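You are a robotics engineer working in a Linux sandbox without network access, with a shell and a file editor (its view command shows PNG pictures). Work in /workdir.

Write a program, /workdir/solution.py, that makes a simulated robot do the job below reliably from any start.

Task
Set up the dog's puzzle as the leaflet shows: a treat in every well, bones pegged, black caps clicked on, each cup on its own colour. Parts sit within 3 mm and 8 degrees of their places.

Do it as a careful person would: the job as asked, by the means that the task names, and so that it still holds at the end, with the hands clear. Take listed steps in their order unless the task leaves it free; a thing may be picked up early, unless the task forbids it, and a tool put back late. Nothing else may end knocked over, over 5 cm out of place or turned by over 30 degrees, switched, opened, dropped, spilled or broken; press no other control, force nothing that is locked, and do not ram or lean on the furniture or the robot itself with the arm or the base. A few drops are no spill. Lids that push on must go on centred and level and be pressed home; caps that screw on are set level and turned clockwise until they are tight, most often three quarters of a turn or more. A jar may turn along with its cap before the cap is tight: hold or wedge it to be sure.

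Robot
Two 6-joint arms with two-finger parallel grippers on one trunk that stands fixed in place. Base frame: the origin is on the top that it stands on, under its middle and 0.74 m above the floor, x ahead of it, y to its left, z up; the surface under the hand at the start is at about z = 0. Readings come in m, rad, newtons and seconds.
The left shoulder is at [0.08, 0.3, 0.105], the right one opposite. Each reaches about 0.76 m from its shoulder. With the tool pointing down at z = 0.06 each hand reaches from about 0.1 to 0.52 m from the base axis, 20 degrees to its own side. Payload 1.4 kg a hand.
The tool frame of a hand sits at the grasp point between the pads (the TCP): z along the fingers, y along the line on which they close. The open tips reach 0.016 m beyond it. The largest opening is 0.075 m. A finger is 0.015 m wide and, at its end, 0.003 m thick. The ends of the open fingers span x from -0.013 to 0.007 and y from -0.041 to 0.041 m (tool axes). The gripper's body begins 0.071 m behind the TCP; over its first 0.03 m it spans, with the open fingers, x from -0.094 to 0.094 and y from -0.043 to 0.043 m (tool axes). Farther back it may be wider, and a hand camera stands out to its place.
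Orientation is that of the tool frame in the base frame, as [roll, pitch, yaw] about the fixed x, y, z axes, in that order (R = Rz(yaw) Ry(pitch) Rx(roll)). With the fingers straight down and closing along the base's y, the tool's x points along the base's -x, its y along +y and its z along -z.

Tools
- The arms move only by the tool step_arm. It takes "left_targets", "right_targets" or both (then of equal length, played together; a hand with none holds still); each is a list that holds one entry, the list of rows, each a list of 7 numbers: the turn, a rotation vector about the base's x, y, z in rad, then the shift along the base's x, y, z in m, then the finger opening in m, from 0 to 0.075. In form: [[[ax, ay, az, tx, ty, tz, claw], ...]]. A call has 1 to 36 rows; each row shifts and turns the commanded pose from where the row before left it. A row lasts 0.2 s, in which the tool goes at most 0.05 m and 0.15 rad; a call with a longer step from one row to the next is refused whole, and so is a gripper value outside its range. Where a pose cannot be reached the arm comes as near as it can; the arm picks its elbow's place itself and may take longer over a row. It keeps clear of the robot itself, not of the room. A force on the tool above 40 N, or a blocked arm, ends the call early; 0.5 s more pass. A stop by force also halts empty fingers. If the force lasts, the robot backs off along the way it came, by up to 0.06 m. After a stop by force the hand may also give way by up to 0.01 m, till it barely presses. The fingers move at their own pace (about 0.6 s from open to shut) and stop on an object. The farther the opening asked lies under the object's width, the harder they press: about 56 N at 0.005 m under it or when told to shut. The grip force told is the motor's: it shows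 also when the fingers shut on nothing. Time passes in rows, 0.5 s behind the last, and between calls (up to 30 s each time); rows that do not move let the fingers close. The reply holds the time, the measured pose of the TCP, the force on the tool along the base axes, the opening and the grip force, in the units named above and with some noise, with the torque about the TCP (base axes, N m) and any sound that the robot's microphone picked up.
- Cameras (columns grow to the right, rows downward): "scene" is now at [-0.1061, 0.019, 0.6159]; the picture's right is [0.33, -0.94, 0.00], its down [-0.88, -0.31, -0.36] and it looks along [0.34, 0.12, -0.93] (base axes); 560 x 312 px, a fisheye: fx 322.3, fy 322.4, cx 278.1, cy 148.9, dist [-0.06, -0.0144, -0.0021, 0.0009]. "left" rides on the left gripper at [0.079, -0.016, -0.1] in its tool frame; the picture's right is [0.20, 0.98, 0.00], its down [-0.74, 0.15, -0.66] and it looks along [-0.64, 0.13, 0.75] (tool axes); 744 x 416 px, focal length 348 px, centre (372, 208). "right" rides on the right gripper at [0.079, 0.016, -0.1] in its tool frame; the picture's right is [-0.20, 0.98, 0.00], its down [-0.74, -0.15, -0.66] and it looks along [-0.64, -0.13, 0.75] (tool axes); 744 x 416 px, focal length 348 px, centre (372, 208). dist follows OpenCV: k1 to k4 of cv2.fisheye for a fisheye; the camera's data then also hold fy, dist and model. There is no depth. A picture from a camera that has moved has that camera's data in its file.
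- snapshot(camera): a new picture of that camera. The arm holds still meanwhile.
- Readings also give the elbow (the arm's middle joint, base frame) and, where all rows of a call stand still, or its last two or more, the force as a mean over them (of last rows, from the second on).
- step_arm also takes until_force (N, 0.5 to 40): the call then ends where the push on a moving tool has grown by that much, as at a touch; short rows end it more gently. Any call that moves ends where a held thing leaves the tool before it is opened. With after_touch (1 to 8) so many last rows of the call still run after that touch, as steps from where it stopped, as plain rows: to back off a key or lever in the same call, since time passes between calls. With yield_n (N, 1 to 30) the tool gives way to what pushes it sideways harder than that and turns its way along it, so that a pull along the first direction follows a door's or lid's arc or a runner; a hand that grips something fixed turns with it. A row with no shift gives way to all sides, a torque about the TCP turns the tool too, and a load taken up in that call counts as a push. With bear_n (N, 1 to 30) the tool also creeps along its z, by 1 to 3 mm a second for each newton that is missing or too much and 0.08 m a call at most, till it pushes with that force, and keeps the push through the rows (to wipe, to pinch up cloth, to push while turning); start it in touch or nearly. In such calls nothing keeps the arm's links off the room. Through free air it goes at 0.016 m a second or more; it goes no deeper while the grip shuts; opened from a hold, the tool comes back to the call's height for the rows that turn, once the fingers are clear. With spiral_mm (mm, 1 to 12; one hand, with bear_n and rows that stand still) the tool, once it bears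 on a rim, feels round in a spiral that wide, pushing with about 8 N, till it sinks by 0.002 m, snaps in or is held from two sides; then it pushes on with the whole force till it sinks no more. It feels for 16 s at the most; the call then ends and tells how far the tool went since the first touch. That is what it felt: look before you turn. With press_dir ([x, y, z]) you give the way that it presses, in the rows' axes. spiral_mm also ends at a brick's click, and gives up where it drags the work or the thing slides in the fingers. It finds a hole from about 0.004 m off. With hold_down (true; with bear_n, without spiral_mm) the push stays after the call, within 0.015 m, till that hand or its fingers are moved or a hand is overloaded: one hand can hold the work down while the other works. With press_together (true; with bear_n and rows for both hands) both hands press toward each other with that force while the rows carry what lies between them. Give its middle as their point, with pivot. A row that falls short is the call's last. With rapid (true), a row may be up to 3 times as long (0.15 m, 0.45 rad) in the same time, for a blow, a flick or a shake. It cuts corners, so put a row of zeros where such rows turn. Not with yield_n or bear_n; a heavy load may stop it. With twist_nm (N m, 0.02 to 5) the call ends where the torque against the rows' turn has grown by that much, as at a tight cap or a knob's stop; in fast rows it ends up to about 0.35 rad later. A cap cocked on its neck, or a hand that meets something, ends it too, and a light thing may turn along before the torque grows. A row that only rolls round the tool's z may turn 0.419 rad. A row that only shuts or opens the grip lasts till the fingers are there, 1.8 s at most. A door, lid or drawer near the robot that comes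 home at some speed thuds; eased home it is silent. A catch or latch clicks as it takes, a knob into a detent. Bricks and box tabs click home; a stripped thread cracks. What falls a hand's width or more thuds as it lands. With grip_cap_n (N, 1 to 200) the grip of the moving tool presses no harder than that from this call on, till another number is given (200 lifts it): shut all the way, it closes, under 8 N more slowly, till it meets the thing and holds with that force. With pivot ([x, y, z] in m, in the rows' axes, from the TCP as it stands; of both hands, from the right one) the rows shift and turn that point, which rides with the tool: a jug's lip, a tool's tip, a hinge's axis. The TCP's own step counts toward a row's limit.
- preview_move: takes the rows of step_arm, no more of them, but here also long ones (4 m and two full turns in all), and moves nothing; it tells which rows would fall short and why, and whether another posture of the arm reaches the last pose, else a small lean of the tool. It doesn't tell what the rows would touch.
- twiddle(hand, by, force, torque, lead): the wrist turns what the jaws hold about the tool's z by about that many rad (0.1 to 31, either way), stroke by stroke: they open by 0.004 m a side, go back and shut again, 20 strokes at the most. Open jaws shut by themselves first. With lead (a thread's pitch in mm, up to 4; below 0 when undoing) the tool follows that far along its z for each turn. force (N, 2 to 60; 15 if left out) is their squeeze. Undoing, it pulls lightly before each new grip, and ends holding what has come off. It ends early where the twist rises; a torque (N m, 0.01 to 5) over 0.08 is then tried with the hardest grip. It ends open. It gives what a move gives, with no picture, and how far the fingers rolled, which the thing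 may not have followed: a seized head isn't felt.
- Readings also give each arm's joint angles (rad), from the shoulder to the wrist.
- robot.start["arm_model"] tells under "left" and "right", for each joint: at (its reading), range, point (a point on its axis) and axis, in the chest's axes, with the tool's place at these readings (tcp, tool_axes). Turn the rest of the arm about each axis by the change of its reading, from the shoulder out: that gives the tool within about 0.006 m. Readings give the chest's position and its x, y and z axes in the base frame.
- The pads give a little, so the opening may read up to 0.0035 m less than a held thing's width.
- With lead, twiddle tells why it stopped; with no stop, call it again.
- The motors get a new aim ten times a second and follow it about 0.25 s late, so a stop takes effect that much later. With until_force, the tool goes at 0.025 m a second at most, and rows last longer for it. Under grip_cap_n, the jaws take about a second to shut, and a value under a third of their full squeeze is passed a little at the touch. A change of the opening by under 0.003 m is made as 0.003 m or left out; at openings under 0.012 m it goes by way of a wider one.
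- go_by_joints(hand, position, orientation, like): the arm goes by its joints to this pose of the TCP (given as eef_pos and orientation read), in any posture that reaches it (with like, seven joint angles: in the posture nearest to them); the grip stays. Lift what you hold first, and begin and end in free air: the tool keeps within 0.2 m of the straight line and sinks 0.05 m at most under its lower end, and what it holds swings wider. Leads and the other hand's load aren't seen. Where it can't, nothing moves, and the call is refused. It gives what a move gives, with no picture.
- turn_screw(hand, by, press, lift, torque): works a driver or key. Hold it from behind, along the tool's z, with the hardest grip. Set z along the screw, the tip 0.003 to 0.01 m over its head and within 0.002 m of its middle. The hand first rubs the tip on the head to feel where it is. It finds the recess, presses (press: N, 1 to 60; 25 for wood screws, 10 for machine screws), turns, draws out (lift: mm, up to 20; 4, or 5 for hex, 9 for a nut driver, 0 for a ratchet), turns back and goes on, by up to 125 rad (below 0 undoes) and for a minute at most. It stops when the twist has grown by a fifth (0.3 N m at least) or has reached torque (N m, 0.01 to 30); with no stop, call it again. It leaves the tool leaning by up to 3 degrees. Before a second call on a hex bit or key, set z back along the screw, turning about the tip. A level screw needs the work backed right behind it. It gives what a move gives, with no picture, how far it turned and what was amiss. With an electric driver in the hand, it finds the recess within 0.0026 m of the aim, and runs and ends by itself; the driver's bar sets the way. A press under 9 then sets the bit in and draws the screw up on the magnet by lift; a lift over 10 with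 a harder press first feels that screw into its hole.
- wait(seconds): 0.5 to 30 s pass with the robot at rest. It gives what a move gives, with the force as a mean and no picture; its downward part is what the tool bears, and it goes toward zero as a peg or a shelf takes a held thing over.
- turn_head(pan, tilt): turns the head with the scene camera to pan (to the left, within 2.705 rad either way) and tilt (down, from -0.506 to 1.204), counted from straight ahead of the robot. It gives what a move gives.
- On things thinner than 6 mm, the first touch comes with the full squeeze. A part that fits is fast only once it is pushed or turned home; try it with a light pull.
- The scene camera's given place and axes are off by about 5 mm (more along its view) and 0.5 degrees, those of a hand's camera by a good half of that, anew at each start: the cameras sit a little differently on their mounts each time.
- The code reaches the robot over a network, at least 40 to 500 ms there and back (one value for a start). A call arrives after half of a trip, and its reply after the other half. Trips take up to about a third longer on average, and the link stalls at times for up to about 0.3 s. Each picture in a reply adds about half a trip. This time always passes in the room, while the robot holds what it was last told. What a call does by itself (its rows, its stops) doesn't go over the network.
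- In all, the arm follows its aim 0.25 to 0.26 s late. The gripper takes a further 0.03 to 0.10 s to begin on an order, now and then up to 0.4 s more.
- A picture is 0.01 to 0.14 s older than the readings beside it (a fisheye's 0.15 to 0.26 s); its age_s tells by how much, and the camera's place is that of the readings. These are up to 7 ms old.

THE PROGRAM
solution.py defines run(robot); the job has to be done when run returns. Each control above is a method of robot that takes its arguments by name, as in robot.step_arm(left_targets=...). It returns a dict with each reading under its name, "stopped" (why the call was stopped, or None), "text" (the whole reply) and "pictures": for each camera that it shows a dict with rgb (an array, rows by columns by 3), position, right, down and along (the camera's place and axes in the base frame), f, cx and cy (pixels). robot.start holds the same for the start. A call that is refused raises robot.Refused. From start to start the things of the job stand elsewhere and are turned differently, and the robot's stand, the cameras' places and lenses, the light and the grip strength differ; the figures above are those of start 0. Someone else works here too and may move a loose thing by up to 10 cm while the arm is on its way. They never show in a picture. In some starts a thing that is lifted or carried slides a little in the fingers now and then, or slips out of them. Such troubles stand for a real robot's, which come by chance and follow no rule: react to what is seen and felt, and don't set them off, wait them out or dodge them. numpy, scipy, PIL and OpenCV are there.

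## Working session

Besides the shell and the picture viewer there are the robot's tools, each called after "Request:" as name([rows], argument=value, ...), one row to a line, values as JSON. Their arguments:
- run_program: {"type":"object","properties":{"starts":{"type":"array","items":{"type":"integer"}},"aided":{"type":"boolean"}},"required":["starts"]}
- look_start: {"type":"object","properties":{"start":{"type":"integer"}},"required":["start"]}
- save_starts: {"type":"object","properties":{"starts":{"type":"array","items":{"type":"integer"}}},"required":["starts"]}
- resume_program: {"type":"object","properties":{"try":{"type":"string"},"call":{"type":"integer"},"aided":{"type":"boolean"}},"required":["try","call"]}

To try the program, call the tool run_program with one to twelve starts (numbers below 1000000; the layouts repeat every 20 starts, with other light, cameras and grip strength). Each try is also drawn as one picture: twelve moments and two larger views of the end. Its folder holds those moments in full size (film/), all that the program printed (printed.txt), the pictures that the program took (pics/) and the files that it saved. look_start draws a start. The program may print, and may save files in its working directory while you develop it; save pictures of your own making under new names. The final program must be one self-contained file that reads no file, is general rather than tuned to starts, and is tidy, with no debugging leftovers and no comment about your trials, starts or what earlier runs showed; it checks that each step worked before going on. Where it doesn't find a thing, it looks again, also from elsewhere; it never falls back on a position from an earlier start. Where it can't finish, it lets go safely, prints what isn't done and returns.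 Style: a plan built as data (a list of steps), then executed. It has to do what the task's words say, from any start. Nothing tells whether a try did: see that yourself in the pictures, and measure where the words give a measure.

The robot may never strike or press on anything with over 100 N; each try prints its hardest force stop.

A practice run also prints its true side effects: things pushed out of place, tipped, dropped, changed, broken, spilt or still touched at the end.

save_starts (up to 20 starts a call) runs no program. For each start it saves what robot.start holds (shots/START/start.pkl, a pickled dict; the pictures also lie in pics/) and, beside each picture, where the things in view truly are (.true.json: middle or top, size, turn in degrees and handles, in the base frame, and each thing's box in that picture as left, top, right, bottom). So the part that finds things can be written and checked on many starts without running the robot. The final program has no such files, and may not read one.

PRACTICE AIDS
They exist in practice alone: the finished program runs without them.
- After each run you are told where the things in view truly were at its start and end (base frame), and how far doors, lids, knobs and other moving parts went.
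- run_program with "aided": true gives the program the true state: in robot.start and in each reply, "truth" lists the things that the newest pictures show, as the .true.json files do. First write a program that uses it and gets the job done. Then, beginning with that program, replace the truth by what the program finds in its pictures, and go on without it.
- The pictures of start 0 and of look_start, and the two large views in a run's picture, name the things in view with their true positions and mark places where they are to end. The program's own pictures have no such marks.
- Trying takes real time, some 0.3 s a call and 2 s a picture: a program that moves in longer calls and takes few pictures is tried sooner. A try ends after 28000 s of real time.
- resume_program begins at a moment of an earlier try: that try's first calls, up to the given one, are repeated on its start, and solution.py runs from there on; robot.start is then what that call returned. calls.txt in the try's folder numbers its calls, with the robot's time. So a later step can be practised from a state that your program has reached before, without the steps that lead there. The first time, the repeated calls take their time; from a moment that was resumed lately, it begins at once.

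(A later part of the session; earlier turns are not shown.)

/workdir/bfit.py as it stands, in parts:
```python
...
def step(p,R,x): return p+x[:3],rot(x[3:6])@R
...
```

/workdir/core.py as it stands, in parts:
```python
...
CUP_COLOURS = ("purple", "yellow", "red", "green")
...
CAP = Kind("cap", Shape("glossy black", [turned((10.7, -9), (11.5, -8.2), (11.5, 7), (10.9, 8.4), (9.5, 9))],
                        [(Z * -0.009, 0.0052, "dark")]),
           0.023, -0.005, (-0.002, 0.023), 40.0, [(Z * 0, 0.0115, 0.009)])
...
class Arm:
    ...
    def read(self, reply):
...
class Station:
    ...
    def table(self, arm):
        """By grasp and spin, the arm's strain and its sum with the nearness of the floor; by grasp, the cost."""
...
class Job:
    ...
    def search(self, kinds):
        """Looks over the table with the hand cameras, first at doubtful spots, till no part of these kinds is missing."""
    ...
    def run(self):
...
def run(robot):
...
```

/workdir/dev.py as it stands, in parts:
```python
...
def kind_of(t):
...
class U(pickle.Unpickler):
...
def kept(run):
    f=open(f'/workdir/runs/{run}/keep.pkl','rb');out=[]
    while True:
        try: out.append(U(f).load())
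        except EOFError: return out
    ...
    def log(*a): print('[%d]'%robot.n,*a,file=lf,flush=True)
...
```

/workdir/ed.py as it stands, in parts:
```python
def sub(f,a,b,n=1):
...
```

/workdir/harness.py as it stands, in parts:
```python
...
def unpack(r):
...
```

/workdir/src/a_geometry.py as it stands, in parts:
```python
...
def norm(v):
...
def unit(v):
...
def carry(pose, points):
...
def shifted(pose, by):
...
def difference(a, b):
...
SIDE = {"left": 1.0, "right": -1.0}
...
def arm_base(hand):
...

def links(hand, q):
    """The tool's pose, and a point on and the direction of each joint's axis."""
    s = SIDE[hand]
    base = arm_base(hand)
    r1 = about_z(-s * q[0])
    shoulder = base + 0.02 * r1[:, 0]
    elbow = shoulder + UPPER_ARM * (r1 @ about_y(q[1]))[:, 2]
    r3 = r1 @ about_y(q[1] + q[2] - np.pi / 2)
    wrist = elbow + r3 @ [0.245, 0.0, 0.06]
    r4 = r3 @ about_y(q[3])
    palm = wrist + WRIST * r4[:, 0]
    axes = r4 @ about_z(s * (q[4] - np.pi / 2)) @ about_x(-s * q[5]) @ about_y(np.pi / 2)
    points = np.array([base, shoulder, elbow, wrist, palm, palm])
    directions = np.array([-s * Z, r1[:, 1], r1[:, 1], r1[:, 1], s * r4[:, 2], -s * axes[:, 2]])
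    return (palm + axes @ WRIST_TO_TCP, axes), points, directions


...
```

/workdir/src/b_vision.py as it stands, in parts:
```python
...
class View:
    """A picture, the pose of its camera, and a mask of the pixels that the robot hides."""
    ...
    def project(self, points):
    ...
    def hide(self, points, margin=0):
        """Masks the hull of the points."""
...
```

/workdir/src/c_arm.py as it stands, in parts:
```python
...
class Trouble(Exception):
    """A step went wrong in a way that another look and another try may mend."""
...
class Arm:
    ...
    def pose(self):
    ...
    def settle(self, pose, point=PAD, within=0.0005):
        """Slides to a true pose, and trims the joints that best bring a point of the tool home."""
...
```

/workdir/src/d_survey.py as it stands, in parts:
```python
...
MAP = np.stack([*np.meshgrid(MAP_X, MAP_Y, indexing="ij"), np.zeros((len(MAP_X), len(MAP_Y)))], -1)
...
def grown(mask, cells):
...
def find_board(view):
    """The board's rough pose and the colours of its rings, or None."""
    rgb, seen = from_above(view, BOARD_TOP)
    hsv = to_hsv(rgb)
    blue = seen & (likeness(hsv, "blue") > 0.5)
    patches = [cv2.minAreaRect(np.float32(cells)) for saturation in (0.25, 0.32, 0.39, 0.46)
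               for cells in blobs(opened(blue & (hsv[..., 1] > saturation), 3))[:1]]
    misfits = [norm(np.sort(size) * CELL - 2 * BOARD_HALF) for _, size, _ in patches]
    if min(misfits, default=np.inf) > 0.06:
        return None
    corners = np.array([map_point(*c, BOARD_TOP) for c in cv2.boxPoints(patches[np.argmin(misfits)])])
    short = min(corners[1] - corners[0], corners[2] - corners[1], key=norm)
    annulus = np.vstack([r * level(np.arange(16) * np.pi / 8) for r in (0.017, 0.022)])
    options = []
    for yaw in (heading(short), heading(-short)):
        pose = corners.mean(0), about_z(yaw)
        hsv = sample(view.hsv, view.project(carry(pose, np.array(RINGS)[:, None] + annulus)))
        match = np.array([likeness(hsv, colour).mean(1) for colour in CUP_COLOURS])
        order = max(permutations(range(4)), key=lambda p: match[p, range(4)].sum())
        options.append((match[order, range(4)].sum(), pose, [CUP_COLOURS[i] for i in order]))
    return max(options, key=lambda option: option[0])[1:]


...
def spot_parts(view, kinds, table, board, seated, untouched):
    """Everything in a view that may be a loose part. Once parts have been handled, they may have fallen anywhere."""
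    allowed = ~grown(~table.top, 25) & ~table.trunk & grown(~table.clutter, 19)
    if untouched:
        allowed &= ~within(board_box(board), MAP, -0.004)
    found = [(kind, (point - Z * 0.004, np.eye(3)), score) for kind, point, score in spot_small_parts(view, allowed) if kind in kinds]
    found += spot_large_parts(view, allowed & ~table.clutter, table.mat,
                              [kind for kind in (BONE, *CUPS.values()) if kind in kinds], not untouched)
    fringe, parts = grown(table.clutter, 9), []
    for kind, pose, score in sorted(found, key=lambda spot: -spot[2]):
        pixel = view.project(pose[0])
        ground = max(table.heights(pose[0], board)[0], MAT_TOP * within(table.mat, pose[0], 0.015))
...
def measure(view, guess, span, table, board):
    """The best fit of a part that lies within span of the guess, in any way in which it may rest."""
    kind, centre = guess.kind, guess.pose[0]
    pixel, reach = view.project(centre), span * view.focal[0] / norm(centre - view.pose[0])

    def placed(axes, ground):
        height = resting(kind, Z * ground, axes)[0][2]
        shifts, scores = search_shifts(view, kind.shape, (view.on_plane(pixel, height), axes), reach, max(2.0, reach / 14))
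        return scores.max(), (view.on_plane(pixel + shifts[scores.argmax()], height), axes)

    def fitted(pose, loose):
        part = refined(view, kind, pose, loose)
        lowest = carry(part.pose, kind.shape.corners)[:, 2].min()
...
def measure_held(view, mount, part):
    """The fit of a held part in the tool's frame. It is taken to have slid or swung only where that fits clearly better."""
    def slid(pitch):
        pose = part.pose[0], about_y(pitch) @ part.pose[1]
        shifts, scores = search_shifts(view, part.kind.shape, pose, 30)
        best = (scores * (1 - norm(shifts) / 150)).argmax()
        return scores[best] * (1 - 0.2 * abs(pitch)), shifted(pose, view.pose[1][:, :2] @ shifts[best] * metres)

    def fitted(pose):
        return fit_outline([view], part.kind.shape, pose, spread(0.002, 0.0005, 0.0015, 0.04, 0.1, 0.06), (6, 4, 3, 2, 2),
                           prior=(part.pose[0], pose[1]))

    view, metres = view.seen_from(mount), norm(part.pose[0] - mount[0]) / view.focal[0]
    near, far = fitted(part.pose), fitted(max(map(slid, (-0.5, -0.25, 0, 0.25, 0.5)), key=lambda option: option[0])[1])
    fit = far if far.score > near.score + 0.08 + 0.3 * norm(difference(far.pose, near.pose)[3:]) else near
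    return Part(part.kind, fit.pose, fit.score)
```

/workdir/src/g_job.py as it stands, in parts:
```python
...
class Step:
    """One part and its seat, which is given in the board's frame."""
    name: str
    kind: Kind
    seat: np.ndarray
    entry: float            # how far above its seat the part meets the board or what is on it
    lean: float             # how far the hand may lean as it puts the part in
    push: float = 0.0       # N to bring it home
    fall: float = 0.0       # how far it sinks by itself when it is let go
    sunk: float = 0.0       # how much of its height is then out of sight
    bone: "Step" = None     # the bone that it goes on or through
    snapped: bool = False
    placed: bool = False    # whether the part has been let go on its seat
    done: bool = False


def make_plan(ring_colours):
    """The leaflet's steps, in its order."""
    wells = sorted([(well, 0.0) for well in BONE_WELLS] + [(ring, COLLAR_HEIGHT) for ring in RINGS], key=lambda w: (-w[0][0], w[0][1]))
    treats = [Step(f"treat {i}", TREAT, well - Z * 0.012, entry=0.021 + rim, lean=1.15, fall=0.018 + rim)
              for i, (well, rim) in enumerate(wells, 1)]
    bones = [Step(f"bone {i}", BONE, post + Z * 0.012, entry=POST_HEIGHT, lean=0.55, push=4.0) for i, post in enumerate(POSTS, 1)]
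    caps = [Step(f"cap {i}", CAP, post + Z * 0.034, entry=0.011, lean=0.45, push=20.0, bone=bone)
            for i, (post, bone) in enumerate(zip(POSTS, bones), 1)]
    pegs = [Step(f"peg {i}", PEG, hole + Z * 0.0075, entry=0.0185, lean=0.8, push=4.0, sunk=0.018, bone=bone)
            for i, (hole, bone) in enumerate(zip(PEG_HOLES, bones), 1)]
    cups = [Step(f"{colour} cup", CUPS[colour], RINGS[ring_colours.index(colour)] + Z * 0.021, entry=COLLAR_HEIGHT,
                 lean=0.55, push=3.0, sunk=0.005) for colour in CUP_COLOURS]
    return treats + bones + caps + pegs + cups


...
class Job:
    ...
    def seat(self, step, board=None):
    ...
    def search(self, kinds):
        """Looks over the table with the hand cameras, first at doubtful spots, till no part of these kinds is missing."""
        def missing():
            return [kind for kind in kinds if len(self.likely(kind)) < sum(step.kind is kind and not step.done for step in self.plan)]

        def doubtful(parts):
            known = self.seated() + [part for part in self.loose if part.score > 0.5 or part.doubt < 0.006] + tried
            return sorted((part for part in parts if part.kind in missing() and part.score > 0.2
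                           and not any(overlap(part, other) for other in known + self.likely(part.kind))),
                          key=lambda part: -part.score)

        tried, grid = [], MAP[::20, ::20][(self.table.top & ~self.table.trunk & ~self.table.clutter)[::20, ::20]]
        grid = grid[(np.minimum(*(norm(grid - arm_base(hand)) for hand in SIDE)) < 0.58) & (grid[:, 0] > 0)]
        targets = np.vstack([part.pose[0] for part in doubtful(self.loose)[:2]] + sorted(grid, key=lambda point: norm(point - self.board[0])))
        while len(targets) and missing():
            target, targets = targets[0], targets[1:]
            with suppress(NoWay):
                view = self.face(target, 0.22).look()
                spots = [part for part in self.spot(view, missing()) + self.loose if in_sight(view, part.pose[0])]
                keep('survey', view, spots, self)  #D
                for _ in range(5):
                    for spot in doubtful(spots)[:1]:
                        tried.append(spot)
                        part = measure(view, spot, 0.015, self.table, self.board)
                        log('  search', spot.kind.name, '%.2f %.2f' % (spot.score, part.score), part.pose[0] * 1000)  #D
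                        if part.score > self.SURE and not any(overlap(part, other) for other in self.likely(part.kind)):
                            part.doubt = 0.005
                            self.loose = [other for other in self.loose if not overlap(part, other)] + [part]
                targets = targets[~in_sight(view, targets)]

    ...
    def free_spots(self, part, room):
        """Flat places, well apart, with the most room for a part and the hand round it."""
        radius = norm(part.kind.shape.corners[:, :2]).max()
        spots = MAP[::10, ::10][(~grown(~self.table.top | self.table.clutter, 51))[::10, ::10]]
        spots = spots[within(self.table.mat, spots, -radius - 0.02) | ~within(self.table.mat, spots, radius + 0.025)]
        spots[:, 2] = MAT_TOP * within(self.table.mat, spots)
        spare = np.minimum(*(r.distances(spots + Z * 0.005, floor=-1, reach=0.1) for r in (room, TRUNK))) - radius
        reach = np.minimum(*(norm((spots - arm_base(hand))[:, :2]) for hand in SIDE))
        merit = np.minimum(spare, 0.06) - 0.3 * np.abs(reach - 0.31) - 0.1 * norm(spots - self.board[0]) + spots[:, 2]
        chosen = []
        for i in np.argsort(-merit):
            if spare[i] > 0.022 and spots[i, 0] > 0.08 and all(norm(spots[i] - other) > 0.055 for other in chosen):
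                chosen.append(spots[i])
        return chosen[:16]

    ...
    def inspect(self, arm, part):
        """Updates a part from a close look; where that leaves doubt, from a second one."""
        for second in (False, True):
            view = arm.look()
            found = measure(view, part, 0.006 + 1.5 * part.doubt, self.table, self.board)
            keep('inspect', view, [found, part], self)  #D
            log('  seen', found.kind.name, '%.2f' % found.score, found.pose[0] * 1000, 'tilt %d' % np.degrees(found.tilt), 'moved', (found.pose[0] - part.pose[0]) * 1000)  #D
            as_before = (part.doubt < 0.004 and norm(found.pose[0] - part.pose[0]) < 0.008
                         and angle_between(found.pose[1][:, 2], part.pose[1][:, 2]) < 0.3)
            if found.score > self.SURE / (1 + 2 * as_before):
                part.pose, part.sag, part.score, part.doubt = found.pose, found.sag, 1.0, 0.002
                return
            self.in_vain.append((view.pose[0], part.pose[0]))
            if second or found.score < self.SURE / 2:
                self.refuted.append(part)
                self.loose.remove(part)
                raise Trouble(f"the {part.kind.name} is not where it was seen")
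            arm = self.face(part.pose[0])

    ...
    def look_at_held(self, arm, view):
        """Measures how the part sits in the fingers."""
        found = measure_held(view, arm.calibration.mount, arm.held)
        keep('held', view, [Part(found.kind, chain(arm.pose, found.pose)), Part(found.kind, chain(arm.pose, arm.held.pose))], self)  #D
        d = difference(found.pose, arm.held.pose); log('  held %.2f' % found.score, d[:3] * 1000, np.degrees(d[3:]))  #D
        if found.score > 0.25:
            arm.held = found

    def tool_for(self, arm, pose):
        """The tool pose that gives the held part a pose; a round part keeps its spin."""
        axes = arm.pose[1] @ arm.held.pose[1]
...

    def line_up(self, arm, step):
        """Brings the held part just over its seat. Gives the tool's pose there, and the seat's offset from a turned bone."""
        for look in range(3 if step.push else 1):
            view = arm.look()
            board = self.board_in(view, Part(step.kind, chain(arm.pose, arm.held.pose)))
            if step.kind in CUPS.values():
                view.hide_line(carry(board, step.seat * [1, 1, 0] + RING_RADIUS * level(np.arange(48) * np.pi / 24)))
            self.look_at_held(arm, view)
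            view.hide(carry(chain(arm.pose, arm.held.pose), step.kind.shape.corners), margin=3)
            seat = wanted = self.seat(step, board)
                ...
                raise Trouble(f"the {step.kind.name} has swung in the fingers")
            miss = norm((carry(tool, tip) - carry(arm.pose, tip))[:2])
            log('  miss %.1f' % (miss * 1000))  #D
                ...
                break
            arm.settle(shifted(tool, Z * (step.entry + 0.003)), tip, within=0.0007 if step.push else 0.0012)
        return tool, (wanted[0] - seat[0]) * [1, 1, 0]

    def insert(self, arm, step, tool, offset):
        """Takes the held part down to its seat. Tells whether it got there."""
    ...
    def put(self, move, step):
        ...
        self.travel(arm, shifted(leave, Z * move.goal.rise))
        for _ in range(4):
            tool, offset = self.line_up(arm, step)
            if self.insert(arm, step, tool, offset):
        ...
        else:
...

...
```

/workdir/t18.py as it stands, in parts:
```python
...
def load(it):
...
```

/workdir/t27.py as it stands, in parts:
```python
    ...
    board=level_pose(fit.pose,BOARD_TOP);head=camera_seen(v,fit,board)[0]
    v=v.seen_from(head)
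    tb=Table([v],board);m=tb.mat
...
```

```bash
cd /workdir; cat > /tmp/e.py <<'E'
import sys;sys.path.insert(0,'/workdir')
from ed import *
sub('g_job.py','''    bone: "Step" = None ''','''    inward: float = 0.0     # how far toward the arm's base it is aimed, as a push makes the arm give way outward
    bone: "Step" = None ''')
sub('g_job.py','push=3.0, sunk=0.005)','push=3.0, sunk=0.005, inward=0.0011)')
sub('g_job.py','''    def line_up(self, arm, step):
        """Brings the held part just over its seat. Gives the tool's pose there, and the seat's offset from a turned bone."""
''','''    def line_up(self, arm, step, tries):
        """Brings the held part just over its seat. Gives the tool's pose there, and the seat's offset from a turned bone."""
        inward = unit((arm_base(arm.hand) - self.seat(step)[0]) * [1, 1, 0]) * step.inward * (1, 2, 0, 3)[tries]
''')
sub('g_job.py','''            self.look_at_held(arm, view)
            view.hide(''','''            if not self.look_at_held(arm, view) and tries > 1:
                raise Trouble(f"the {step.kind.name} can't be made out in the fingers")
            view.hide(''')
sub('g_job.py','''            miss = norm((carry(tool, tip) - carry(arm.pose, tip))[:2])''','''            miss = norm((carry(tool, tip) + inward - carry(arm.pose, tip))[:2])''')
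sub('g_job.py','''arm.settle(shifted(tool, Z * (step.entry + 0.003)), tip''','''arm.settle(shifted(tool, Z * (step.entry + 0.003) + inward), tip''')
sub('g_job.py','''        for _ in range(4):
            tool, offset = self.line_up(arm, step)''','''        for tries in range(4):
            tool, offset = self.line_up(arm, step, tries)''')
sub('g_job.py','''"""Measures how the part sits in the fingers."""''','''"""Measures how the part sits in the fingers. Tells whether it made it out."""''')
sub('g_job.py','''            arm.held = found

''','''            arm.held = found
        return found.score > 0.25

''')
sub('g_job.py','''            found = measure(view, part, 0.006 + 1.5 * part.doubt, self.table, self.board)
''','''            found = measure(view, part, 0.006 + 1.5 * part.doubt, self.table, self.board)
            if norm((found.pose[0] - part.pose[0])[:2]) > 0.004 + part.doubt:
                found = max(found, measure(view, found, 0.012, self.table, self.board), key=lambda fit: fit.score)
''')
sub('d_survey.py','''    fit = far if far.score > near.score + 0.08 + 0.3 * norm(difference(far.pose, near.pose)[3:]) else near
''','''    swung = norm(difference(far.pose, near.pose)[3:])
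    fit = far if far.score > near.score + 0.08 + (0.55 if part.kind is CAP else 0.3) * swung else near
''')
sub('d_survey.py','''    allowed = ~grown(~table.top, 25) & ~table.trunk & grown(~table.clutter, 19)
''','''    allowed = ~grown(~table.top, 25) & ~table.trunk & grown(~table.clutter, 19) & (reach(MAP) < 0.68)
''')
sub('d_survey.py','''    pixel, reach = view.project(centre), span * view.focal[0] / norm(centre - view.pose[0])
''','''    pixel, pixels = view.project(centre), span * view.focal[0] / norm(centre - view.pose[0])
''')
sub('d_survey.py','axes), reach, max(2.0, reach / 14))','axes), pixels, max(2.0, pixels / 14))')
sub('a_geometry.py','''def links(hand, q):''','''def from_arms(points):
    """The level distance from points to the base of the nearer arm."""
    return np.minimum(*(norm((points - arm_base(hand))[..., :2]) for hand in SIDE))


def links(hand, q):''')
sub('d_survey.py','(reach(MAP) < 0.68)','(from_arms(MAP) < 0.66)')
sub('g_job.py','''        reach = np.minimum(*(norm((spots - arm_base(hand))[:, :2]) for hand in SIDE))
''','')
sub('g_job.py','np.abs(reach - 0.31)','np.abs(from_arms(spots) - 0.31)')
sub('g_job.py','''grid[(np.minimum(*(norm(grid - arm_base(hand)) for hand in SIDE)) < 0.58) & (grid[:, 0] > 0)]''','''grid[(from_arms(grid) < 0.57) & (grid[:, 0] > 0)]''')
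E
python3 /tmp/e.py; ./build.sh; X=zzz ./lg.sh 021_start38 260 300 | grep "held\|!!\|bear"; python3 - <<'E'
import json,glob,numpy as np
from dev import *
m=[]
for n in range(100,120):
    for c in('scene','left','right'):
        T=json.load(open(f'/workdir/shots/{n}/pics/000_{c}.true.json'))['things']
        m+=[(round(float(from_arms(np.array(t['centre']))),3),n,t['name']) for t in T if kind_of(t)]
print(sorted(set(m))[-6:])
E
```

```text
[260]   held 0.46 [-0.   0.1 -0.1] [-0.1  0.3  0. ]
[265]   held 0.43 [ 0.   0.  -0.3] [ 0.5 -1.7  0.5]
[269]   held 0.45 [-0.1 -0.1  0.1] [-0.1  0.1 -0. ]
[270]    bear 4.0 {} [2.4 1.9 6.2] []
[271]    bear: the right arm stopped: stopped in row 16 (right hand): it sank and bears again, or is held from two sides; the commanded pose is now the measured one
[271]    bear 8.0 {'spiral_mm': 4} [-0.6 -0.2  2.9] ['stopped in row 16 (right hand): it sank and bears again, or is held from two sides; the commanded pose is now the me
[272]    bear 7.0 {} [1.7 2.4 7.5] []
[275]   held 0.21 [ 1.3 -0.2 -0.8] [-0.6 10.6  4.9]
[277]   held 0.19 [ 0.9 -0.1 -0.4] [-1.7 10.2  3.8]
[278]    bear 4.0 {} [3.7 3.8 5.2] []
[279]    bear 7.0 {} [2.7 2.7 7. ] []
[283]   held 0.15 [-0.5 -0.2  0.2] [1.1 3.1 5. ]
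[287]   held 0.15 [-0.4 -0.3  0.3] [0.7 2.8 4.5]
[288]    bear 4.0 {} [3.  2.7 4.6] []
[289]    bear 7.0 {} [0.5 1.8 8.2] []
[293]   held 0.15 [-0.4 -0.2  0.1] [1.3 3.  4.9]
[298]   held 0.15 [-0.4 -0.2  0.3] [0.6 1.9 4.3]
[299]    bear 4.0 {} [3.4 2.2 5.6] []
[300]    bear 7.0 {} [1.9 2.9 7. ] []
[(0.503, 112, 'yellow puzzle cup'), (0.506, 102, 'yellow puzzle cup'), (0.511, 111, 'purple puzzle cup'), (0.513, 100, 'yellow puzzle cup'), (0.513, 106, 'purple puzzle cup'), (0.541, 106, 'marrow treat')]
```

```bash
cd /workdir; sed -i 's/^    v=v.seen_from(head)$/    g=white_balance([v.seen_from(head)],board);v=v.seen_from(head).balanced(g)\n    if len(sys.argv)>3: print(n,"".join(c[0] for c in found[1]),"%.2f"%fit.score,np.int32(g*100),end=" | ");continue/' t27.py; timeout 500 python3 t27.py 100 180 q; timeout 100 python3 t27.py 0 20 q
```

```text
100 gryp 0.84 [ 96 100 100] | 101 gryp 0.86 [100 100 102] | 102 gryp 0.84 [ 93 100 100] | 103 gryp 0.83 [103 100 100] | 104 gryp 0.86 [ 98 100 107] | 105 gryp 0.78 [103 100  96] | 106 gryp 0.68 [106 100  94] | 107 gryp 0.82 [ 99 100 100] | 108 gryp 0.80 [102 100  95] | 109 gryp 0.82 [ 98 100 102] | 110 gryp 0.79 [105 100  93] | 111 gryp 0.79 [ 96 100 101] | 112 gryp 0.85 [ 98 100 102] | 113 gryp 0.86 [ 98 100 102] | 114 gryp 0.86 [ 99 100  98] | 115 gryp 0.83 [ 89 100 106] | 116 gryp 0.83 [ 96 100 102] | 117 gryp 0.77 [102 100  96] | 118 gryp 0.83 [ 99 100 102] | 119 gryp 0.84 [ 95 100 103] | 120 gryp 0.78 [102 100  95] | 121 gryp 0.85 [ 99 100 103] | 122 gryp 0.81 [102 100  99] | 123 gryp 0.81 [100 100  97] | 124 gryp 0.82 [ 97 100  99] | 125 gryp 0.84 [100 100  97] | 126 gryp 0.80 [ 92 100 106] | 127 gryp 0.84 [101 100 100] | 128 gryp 0.87 [ 94 100  97] | 129 gryp 0.82 [ 89 100 109] | 130 gryp 0.81 [100 100  99] | 131 gryp 0.78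 [ 92 100 104] | 132 gryp 0.81 [103 100  98] | 133 gryp 0.83 [ 96 100  99] | 134 gryp 0.81 [102 100  94] | 135 gryp 0.82 [ 98 100 103] | 136 gryp 0.76 [106 100  96] | 137 gryp 0.82 [105 100  95] | 138 gryp 0.82 [100 100 101] | 139 gryp 0.67 [109 100  93] | 140 gryp 0.80 [105 100 101] | 141 gryp 0.82 [ 99 100  98] | 142 gryp 0.73 [104 100  92] | 143 gryp 0.84 [ 95 100 108] | 144 gryp 0.80 [103 100  96] | 145 gryp 0.86 [101 100 104] | 146 gryp 0.73 [ 99 100  98] | 147 gryp 0.67 [109 100  92] | 148 gryp 0.77 [105 100  93] | 149 gryp 0.85 [ 98 100 101] | 150 gryp 0.81 [ 97 100  99] | 151 gryp 0.81 [ 96 100  94] | 152 gryp 0.78 [104 100  95] | 153 gryp 0.79 [102 100 100] | 154 gryp 0.82 [ 99 100 101] | 155 gryp 0.76 [ 98 100  99] | 156 gryp 0.78 [102 100  95] | 157 gryp 0.84 [ 90 100 103] | 158 gryp 0.84 [ 99 100 100] | 159 gryp 0.75 [108 100  96] | 160 gryp 0.81 [ 89 100 106] | 161 gryp 0.85 [ 99 100  99] | 162 gryp 0.86 [ 99 100  99] | 163 gryp 0.85 [102 100 102] | 164 gryp 0.83 [ 98 100  99] | 165 gryp 0.86 [ 95 100 105] | 166 gryp 0.67 [107 100  91] | 167 gryp 0.81 [104 100  96] | 168 gryp 0.85 [100 100  98] | 169 gryp 0.90 [ 93 100 100] | 170 gryp 0.84 [ 96 100 100] | 171 gryp 0.80 [100 100  96] | 172 gryp 0.83 [ 99 100  98] | 173 gryp 0.78 [101 100 100] | 174 gryp 0.72 [110 100  92] | 175 gryp 0.82 [102 100 102] | 176 gryp 0.82 [ 95 100 110] | 177 gryp 0.84 [ 97 100 104] | 178 gryp 0.86 [ 97 100 103] | 179 gryp 0.88 [100 100 106] | 0 gryp 0.85 [103 100  96] | 1 gryp 0.87 [100 100  99] | 2 gryp 0.83 [101 100  97] | 3 gryp 0.83 [ 98 100  98] | 4 gryp 0.84 [ 96 100 104] | 5 gryp 0.83 [102 100 102] | 6 gryp 0.73 [103 100  96] | 7 gryp 0.84 [ 95 100 106] | 8 gryp 0.85 [ 99 100  97] | 9 gryp 0.81 [106 100  95] | 10 gryp 0.80 [102 100  98] | 11 gryp 0.78 [100 100 102] | 12 gryp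 0.84 [102 100 100] | 13 gryp 0.75 [ 99 100  97] | 14 gryp 0.84 [101 100  99] | 15 gpyr 0.61 [104 100  92] | 16 gryp 0.85 [101 100  99] | 17 gryp 0.84 [ 96 100 105] | 18 gryp 0.76 [101 100  98] | 19 gryp 0.81 [100 100 105] | 
```

View /workdir/shots/15/pics/000_scene.png

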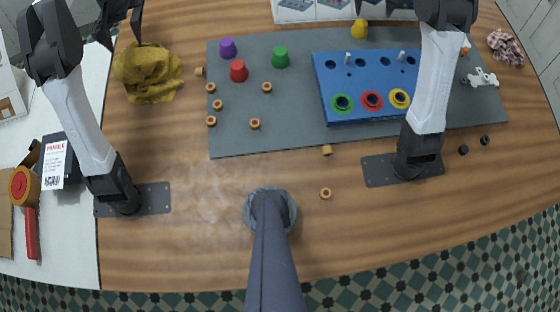

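```bash
cd /workdir; cat > /tmp/e.py <<'E'
import sys;sys.path.insert(0,'/workdir')
from ed import *
sub('d_survey.py','''        options.append((match[order, range(4)].sum(), pose, [CUP_COLOURS[i] for i in order]))
    return max(options, key=lambda option: option[0])[1:]
''','''        options.append((match[order, range(4)].min(), pose, [CUP_COLOURS[i] for i in order]))
    weakest_ring, pose, colours = max(options, key=lambda option: option[0])
    log('weakest ring %.2f' % weakest_ring)  #D
    return (pose, colours) if weakest_ring > 0.15 else None
''')
E
python3 /tmp/e.py; ./build.sh; cat > t30.py <<'E'
from dev import *
import glob
core.log=lambda *a:W.append((float(a[0].split()[-1]),n))
W=[]
for n in [*range(20),*range(100,180)]:
    s=pickle.load(open(f'shots/{n}/start.pkl','rb'));find_board(View(s['pictures']['scene']))
print(sorted(W)[:12]);W=[]
from harness import load,unpack
for r in sorted(glob.glob('runs/021_*')+glob.glob('runs/020_*')):
    n=r[5:];f=open(r+'/log.pkl','rb');c=0
    while c<2:
        e=pickle.load(f);c+=e[0]=='snapshot'
    find_board(View(unpack(e[2])['pictures']['scene']))
print(sorted(W)[:12])
E
python3 t30.py
```

```text
[(0.0, 13), (0.0, 15), (0.0, 113), (0.0, 115), (0.0, 133), (0.0, 135), (0.0, 153), (0.0, 155), (0.0, 173), (0.0, 175), (0.28, 156), (0.3, 4)]
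[(0.27, '020_start10'), (0.28, '021_start33'), (0.31, '020_start18'), (0.32, '021_start35'), (0.36, '020_start5'), (0.36, '021_start26'), (0.36, '021_start29'), (0.36, '021_start39'), (0.37, '020_start13'), (0.38, '020_start3'), (0.39, '020_start1'), (0.39, '020_start11')]
```

```bash
cd /workdir; sed -i 's/weakest_ring > 0.15/weakest_ring > 0.1/' src/d_survey.py; cat > final.py <<'E'
import ast,re,glob,subprocess,collections
subprocess.run('./build.sh')
parts=[open(f).read().strip('\n') for f in sorted(glob.glob('/workdir/src/*.py'))]
s='\n\n\n'.join(parts)+'\n'
s=''.join(l for l in s.splitlines(True) if not l.rstrip().endswith('#D'))
s=re.sub(r'\n{4,}','\n\n\n',s)
open('/workdir/tidy.py','w').write(s)
t=ast.parse(s)
words=collections.Counter(re.findall(r'[A-Za-z_][A-Za-z_0-9]*',re.sub(r'""".*?"""|#[^\n]*','',s,flags=re.S)))
names=set()
for n in ast.walk(t):
    if isinstance(n,(ast.FunctionDef,ast.ClassDef)): names.add(n.name)
    if isinstance(n,ast.Name) and isinstance(n.ctx,ast.Store): names.add(n.id)
    if isinstance(n,ast.Attribute) and isinstance(n.ctx,ast.Store): names.add(n.attr)
    if isinstance(n,ast.alias): names.add(n.asname or n.name)
print('once:',[n for n in names if words[n]<2])
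for f in ast.walk(t):
    if isinstance(f,ast.FunctionDef):
        st={n.id for n in ast.walk(f) if isinstance(n,ast.Name) and isinstance(n.ctx,ast.Store)}|{a.arg for a in f.args.args}
        ld={n.id for n in ast.walk(f) if isinstance(n,ast.Name) and isinstance(n.ctx,ast.Load)}
        if st-ld-{'_','self'}: print('unused in',f.name,st-ld-{'_','self'})
import core
print('colours',[c for c in core.COLOURS if s.count('"%s"'%c)<2])
L=s.splitlines();print(len(L),'lines; over 120:',sum(len(l)>120 for l in L),'over 130:',sum(len(l)>130 for l in L))
print([i for i,l in enumerate(L,1) if re.search(r'\b(log|keep)\(',l) and 'np.log' not in l])
E
python3 final.py; awk 'length>120 {print FILENAME":"FNR": "length}' src/*.py | wc -l
```

```text
once: ['COLLAR_BORE', '__call__', 'wrap']
colours []
2344 lines; over 120: 59 over 130: 13
[]
65
```

```bash
cd /workdir; awk 'length>120 && $0 !~ /#D$/ {print FILENAME":"FNR": "$0}' src/*.py | sed 's/^src\///'
```

```text
b_vision.py:175:     match = np.where(outer == COLOUR_INDEX["any"], stands_out(inside, outside, inner), likeness(inside, inner) * likeness(outside, outer))
b_vision.py:285:         for centre, radius, count in [(c, WELL_RADIUS, 32) for c in BONE_WELLS] + [(c, HOLE_RADIUS, 16) for c in PEG_HOLES]:
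bb_shapes.py:96:             + [(Y * y - Z * 0.0085, 0.023 if abs(y) > 0.04 else 0.018, 0.0035) for y in (-0.047, -0.02, 0, 0.02, 0.047)],
bb_shapes.py:101: PEG = Kind("peg", Shape("glossy orange", [turned((3.2, -19), (3.8, -18.4), (3.8, -2), (6.8, -1.99), (8.9, 0.2), (8.9, 15.9),
bb_shapes.py:104: CUPS = {colour: Kind(f"{colour} cup", Shape(colour, [turned((22, -21), (22, -10.2), (18.2, -2.5), (16.1, 19.5), (14.8, 21), facets=56)],
c_arm.py:19:     PRIOR = spread(*[0.03] * 6, 1e-5, 0.001, 0.003, 0.008, 0.015, 0.005, *[0.003] * 3, *[0.005] * 3, 0.008, 0.008, 0.0008)
c_arm.py:47:         return np.hstack([by_joint, by_joint * gravity_torques(self.hand, q), np.kron(np.eye(2), self.tool(q)[1]), np.eye(6, 3)])
c_arm.py:193:             self.play([self.as_read(sideways) / rows] * rows, bear_n=force, press_dir=self.as_read(-Z)[:3].tolist(), **options)
d_survey.py:15:     return tuple(np.clip(np.round(([MAP_X[0], MAP_Y[0]] - point[:2]) / CELL).astype(int), 0, np.array(MAP.shape[:2]) - 1))
d_survey.py:60:     view.hide(carry(pose, [*product((-0.06, 0.02), (-0.07, 0.07), [-0.06]), *product((-0.02, 0.02), (-0.055, 0.055), [0.03])]))
d_survey.py:115:     rgb = np.vstack([sample(view.rgb, pixels)[view.shows(pixels)] for view in views for pixels in [view.project(beside)]])
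d_survey.py:166:                 paper = MAP[opened(mask & white & odd & within(self.mat, MAP * Y + X * self.mat[0][0][0]), 3)] + Z * MAT_TOP / 2
d_survey.py:180:                 counts, bounds = np.histogram(local @ outward, np.arange(BOARD_HALF[axis], 0.55, CELL), weights=slopes @ outward)
d_survey.py:236:                 CAP: standing_out(-np.maximum.reduce([red, green, blue]), 0.005, 0.025) * likeness(middle, "black") / 0.5,
d_survey.py:278:                     pose = fit_outline([view], kind.shape, pose, spread(0.01, 0.01, 0.001, 0.01, 0.01, 0.2), (4, 3, 2)).pose
d_survey.py:293:     found = [(kind, (point - Z * 0.004, np.eye(3)), score) for kind, point, score in spot_small_parts(view, allowed) if kind in kinds]
d_survey.py:301:         if ground == BOARD_TOP and kind in (TREAT, CAP) or fringe[map_cell(view.on_plane(pixel, MAT_TOP / 2))] and kind not in CUPS.values():
d_survey.py:303:         is_ring = kind not in (TREAT, PEG) and norm(carry(board, RINGS) - view.on_plane(pixel, BOARD_TOP)).min() < RING_RADIUS
d_survey.py:353:     body, ground = (np.vstack([middle + around[:, :2] * size * scale for scale in scales]) for scales in ([0.7], [1.7, 2.2]))
d_survey.py:358:     rings = view.project(carry(part.pose, np.array([0.0025, 0.0055, 0.0078])[:, None, None] * around + Z * np.sign(facing) * part.kind.half))
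d_survey.py:378:         shifts, scores = search_shifts(view, kind.shape, (view.on_plane(pixel, height), axes), pixels, max(2.0, pixels / 14))
d_survey.py:384:         sag = min((height - lowest for height in table.heights(part.pose[0], board, 0.008 + kind.width * loose)), key=abs)
d_survey.py:399:         parts += best_of([(guess.pose[1], carry(guess.pose, kind.shape.corners)[:, 2].min())], 1, float(guess.tilt > 0.1))
d_survey.py:402:         leaning = [turn(level(a) * lean) @ base for a in np.arange(8) * np.pi / 4 for lean in ((0.25, 0.45, 0.65) if kind.round else (0.12, 0.25))]
d_survey.py:410:     points = carry(seat, np.vstack([r * level(np.arange(16) * np.pi / 8) for r in (0.002, 0.004, 0.006, 0.008)]) + Z * TREAT.half)
d_survey.py:423:     """The fit of a held part in the tool's frame. It is taken to have slid or swung only where that fits clearly better."""
d_survey.py:431:         return fit_outline([view], part.kind.shape, pose, spread(0.002, 0.0005, 0.0015, 0.04, 0.1, 0.06), (6, 4, 3, 2, 2),
e_room.py:42:     """What stands in the way: columns (as of a part), boxes (pose, half sizes), rods (a, b, radius), and the mat's box."""
e_room.py:73:                                 *product((-0.088, -0.035), (-0.04, 0.04), (-0.13, -0.16, -0.2))]) for hand, side in SIDE.items()}
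e_room.py:85:     points = carry(pose, np.vstack([on_finger(FINGER_POINTS, 1, gap), on_finger(FINGER_POINTS, -1, gap), SHELL_POINTS[hand]]))
f_moves.py:51:     for pose in (tool, shifted(tool, Z * 0.005), backed_off(tool, RISE / 2), backed_off(tool, RISE), shifted(tool, Z * rise)):
f_moves.py:85:             strains[upright] = 0.5 * lean**2 + (lean / most) ** 4 + 6 * axes[:, 2, 1] ** 2 + self.strain(arm, points, axes)
f_moves.py:90:             bounds[upright] += tightness(points[:, 2] + (axes[:, 2] @ BODY_POINTS.T).min(1) - self.floor, SHADOW_ROOM, 0.018) * 2.5
f_moves.py:116:                 cost = strains[grasp, spin] + crowding(arm, self.room, tool, self.grasps.widths[grasp] + FINGER_PLAY, self.rise)
f_moves.py:209:     return min(np.min(room_to_spare(room, arm, q, hand_points(FULL_GAP))), room_to_itself(arm.hand, q, FULL_GAP)) > 0.035
f_moves.py:254:         best = min((out + back[::-1] + [goal] for out in ways_out(arm, arm.q) for back in ways_out(arm, goal)), key=cost)
g_job.py:25:     wells = sorted([(well, 0.0) for well in BONE_WELLS] + [(ring, COLLAR_HEIGHT) for ring in RINGS], key=lambda w: (-w[0][0], w[0][1]))
g_job.py:28:     bones = [Step(f"bone {i}", BONE, post + Z * 0.012, entry=POST_HEIGHT, lean=0.55, push=4.0) for i, post in enumerate(POSTS, 1)]
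g_job.py:69:         fixtures = [(post, POST_RADIUS, POST_HEIGHT) for post in POSTS] + [(ring, COLLAR_RADIUS, COLLAR_HEIGHT) for ring in RINGS]
g_job.py:70:         columns = [[*carry(self.board, foot)[:2], radius, BOARD_TOP + height, True] for foot, radius, height in fixtures]
g_job.py:72:         others = [part for part in self.loose + unchecked if part.score > 0.3 and not any(overlap(part, other) for other in without)]
g_job.py:75:         return Room(np.array(columns + self.table.columns), self.table.boxes + [board_box(self.board)], mat=self.table.mat)
g_job.py:115:         fit = fit_board(views[0], self.outline, pose, spread(0.02, 0.02, 0.006, 0.009, 0.009, 0.1), 10, (-0.04, 0, 0.04))
g_job.py:135:         if here.score > self.SURE and norm(carry(here.pose, POSTS + RINGS) - carry(self.board, POSTS + RINGS)).max() > 0.003:
g_job.py:146:         """Looks over the table with the hand cameras, first at doubtful spots, till no part of these kinds is missing."""
g_job.py:148:             return [kind for kind in kinds if len(self.likely(kind)) < sum(step.kind is kind and not step.done for step in self.plan)]
g_job.py:158:         targets = np.vstack([part.pose[0] for part in doubtful(self.loose)[:2]] + sorted(grid, key=lambda point: norm(point - self.board[0])))
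g_job.py:202:         """Takes a hand camera to where it sees a point well, and from where it hasn't looked in vain. Gives that arm."""
g_job.py:284:         merit = np.minimum(spare, 0.06) - 0.3 * np.abs(from_arms(spots) - 0.31) - 0.1 * norm(spots - self.board[0]) + spots[:, 2]
g_job.py:298:             ways += [(lying(kind, yaw), [lying(kind, yaw) @ about_y(slant) for slant in (0, -0.35, 0.35)]) for yaw in yaws]
g_job.py:304:                 toll = 1.5 + norm(spot - part.pose[0]) + 0.3 * (spot[2] == 0) + 0.3 * (i > 0) + 0.3 * rest.tilt + 2 * (kind is PEG)
g_job.py:321:         goals = [(likeliest_way(self.arms, sources, leave, ())[0] + toll, leave) for leave, _, toll in self.stopovers(part, room)
g_job.py:329:         """The handiest of the likeliest loose parts of the step's kind. Looks again, and from elsewhere, if there is none."""
g_job.py:332:             return min(strain, 5) + 12 * max(0.75 - part.score, 0) + 6 * sum(overlap(part, other) for other in self.stuck)
g_job.py:368:         """Looks at a part till the hand is just over the grasp of the move that is then chosen. Gives that move, or None."""
g_job.py:392:         neighbours = [other for other in self.loose if other.firm and not overlap(part, other) and norm(other.pose[0] - part.pose[0]) < 0.2]
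g_job.py:492:         """Brings the held part just over its seat. Gives the tool's pose there, and the seat's offset from a turned bone."""
g_job.py:566:         return fit.score > 0.27 and norm(miss[:2]) < 0.004 and abs(miss[2]) < 0.0035 and (step.kind.round or abs(miss[5]) < 0.25)
g_job.py:660:         for tidy_up in (self.let_go, self.let_go, self.lower_and_let_go, *(partial(self.park, arm) for arm in self.arms)):
```

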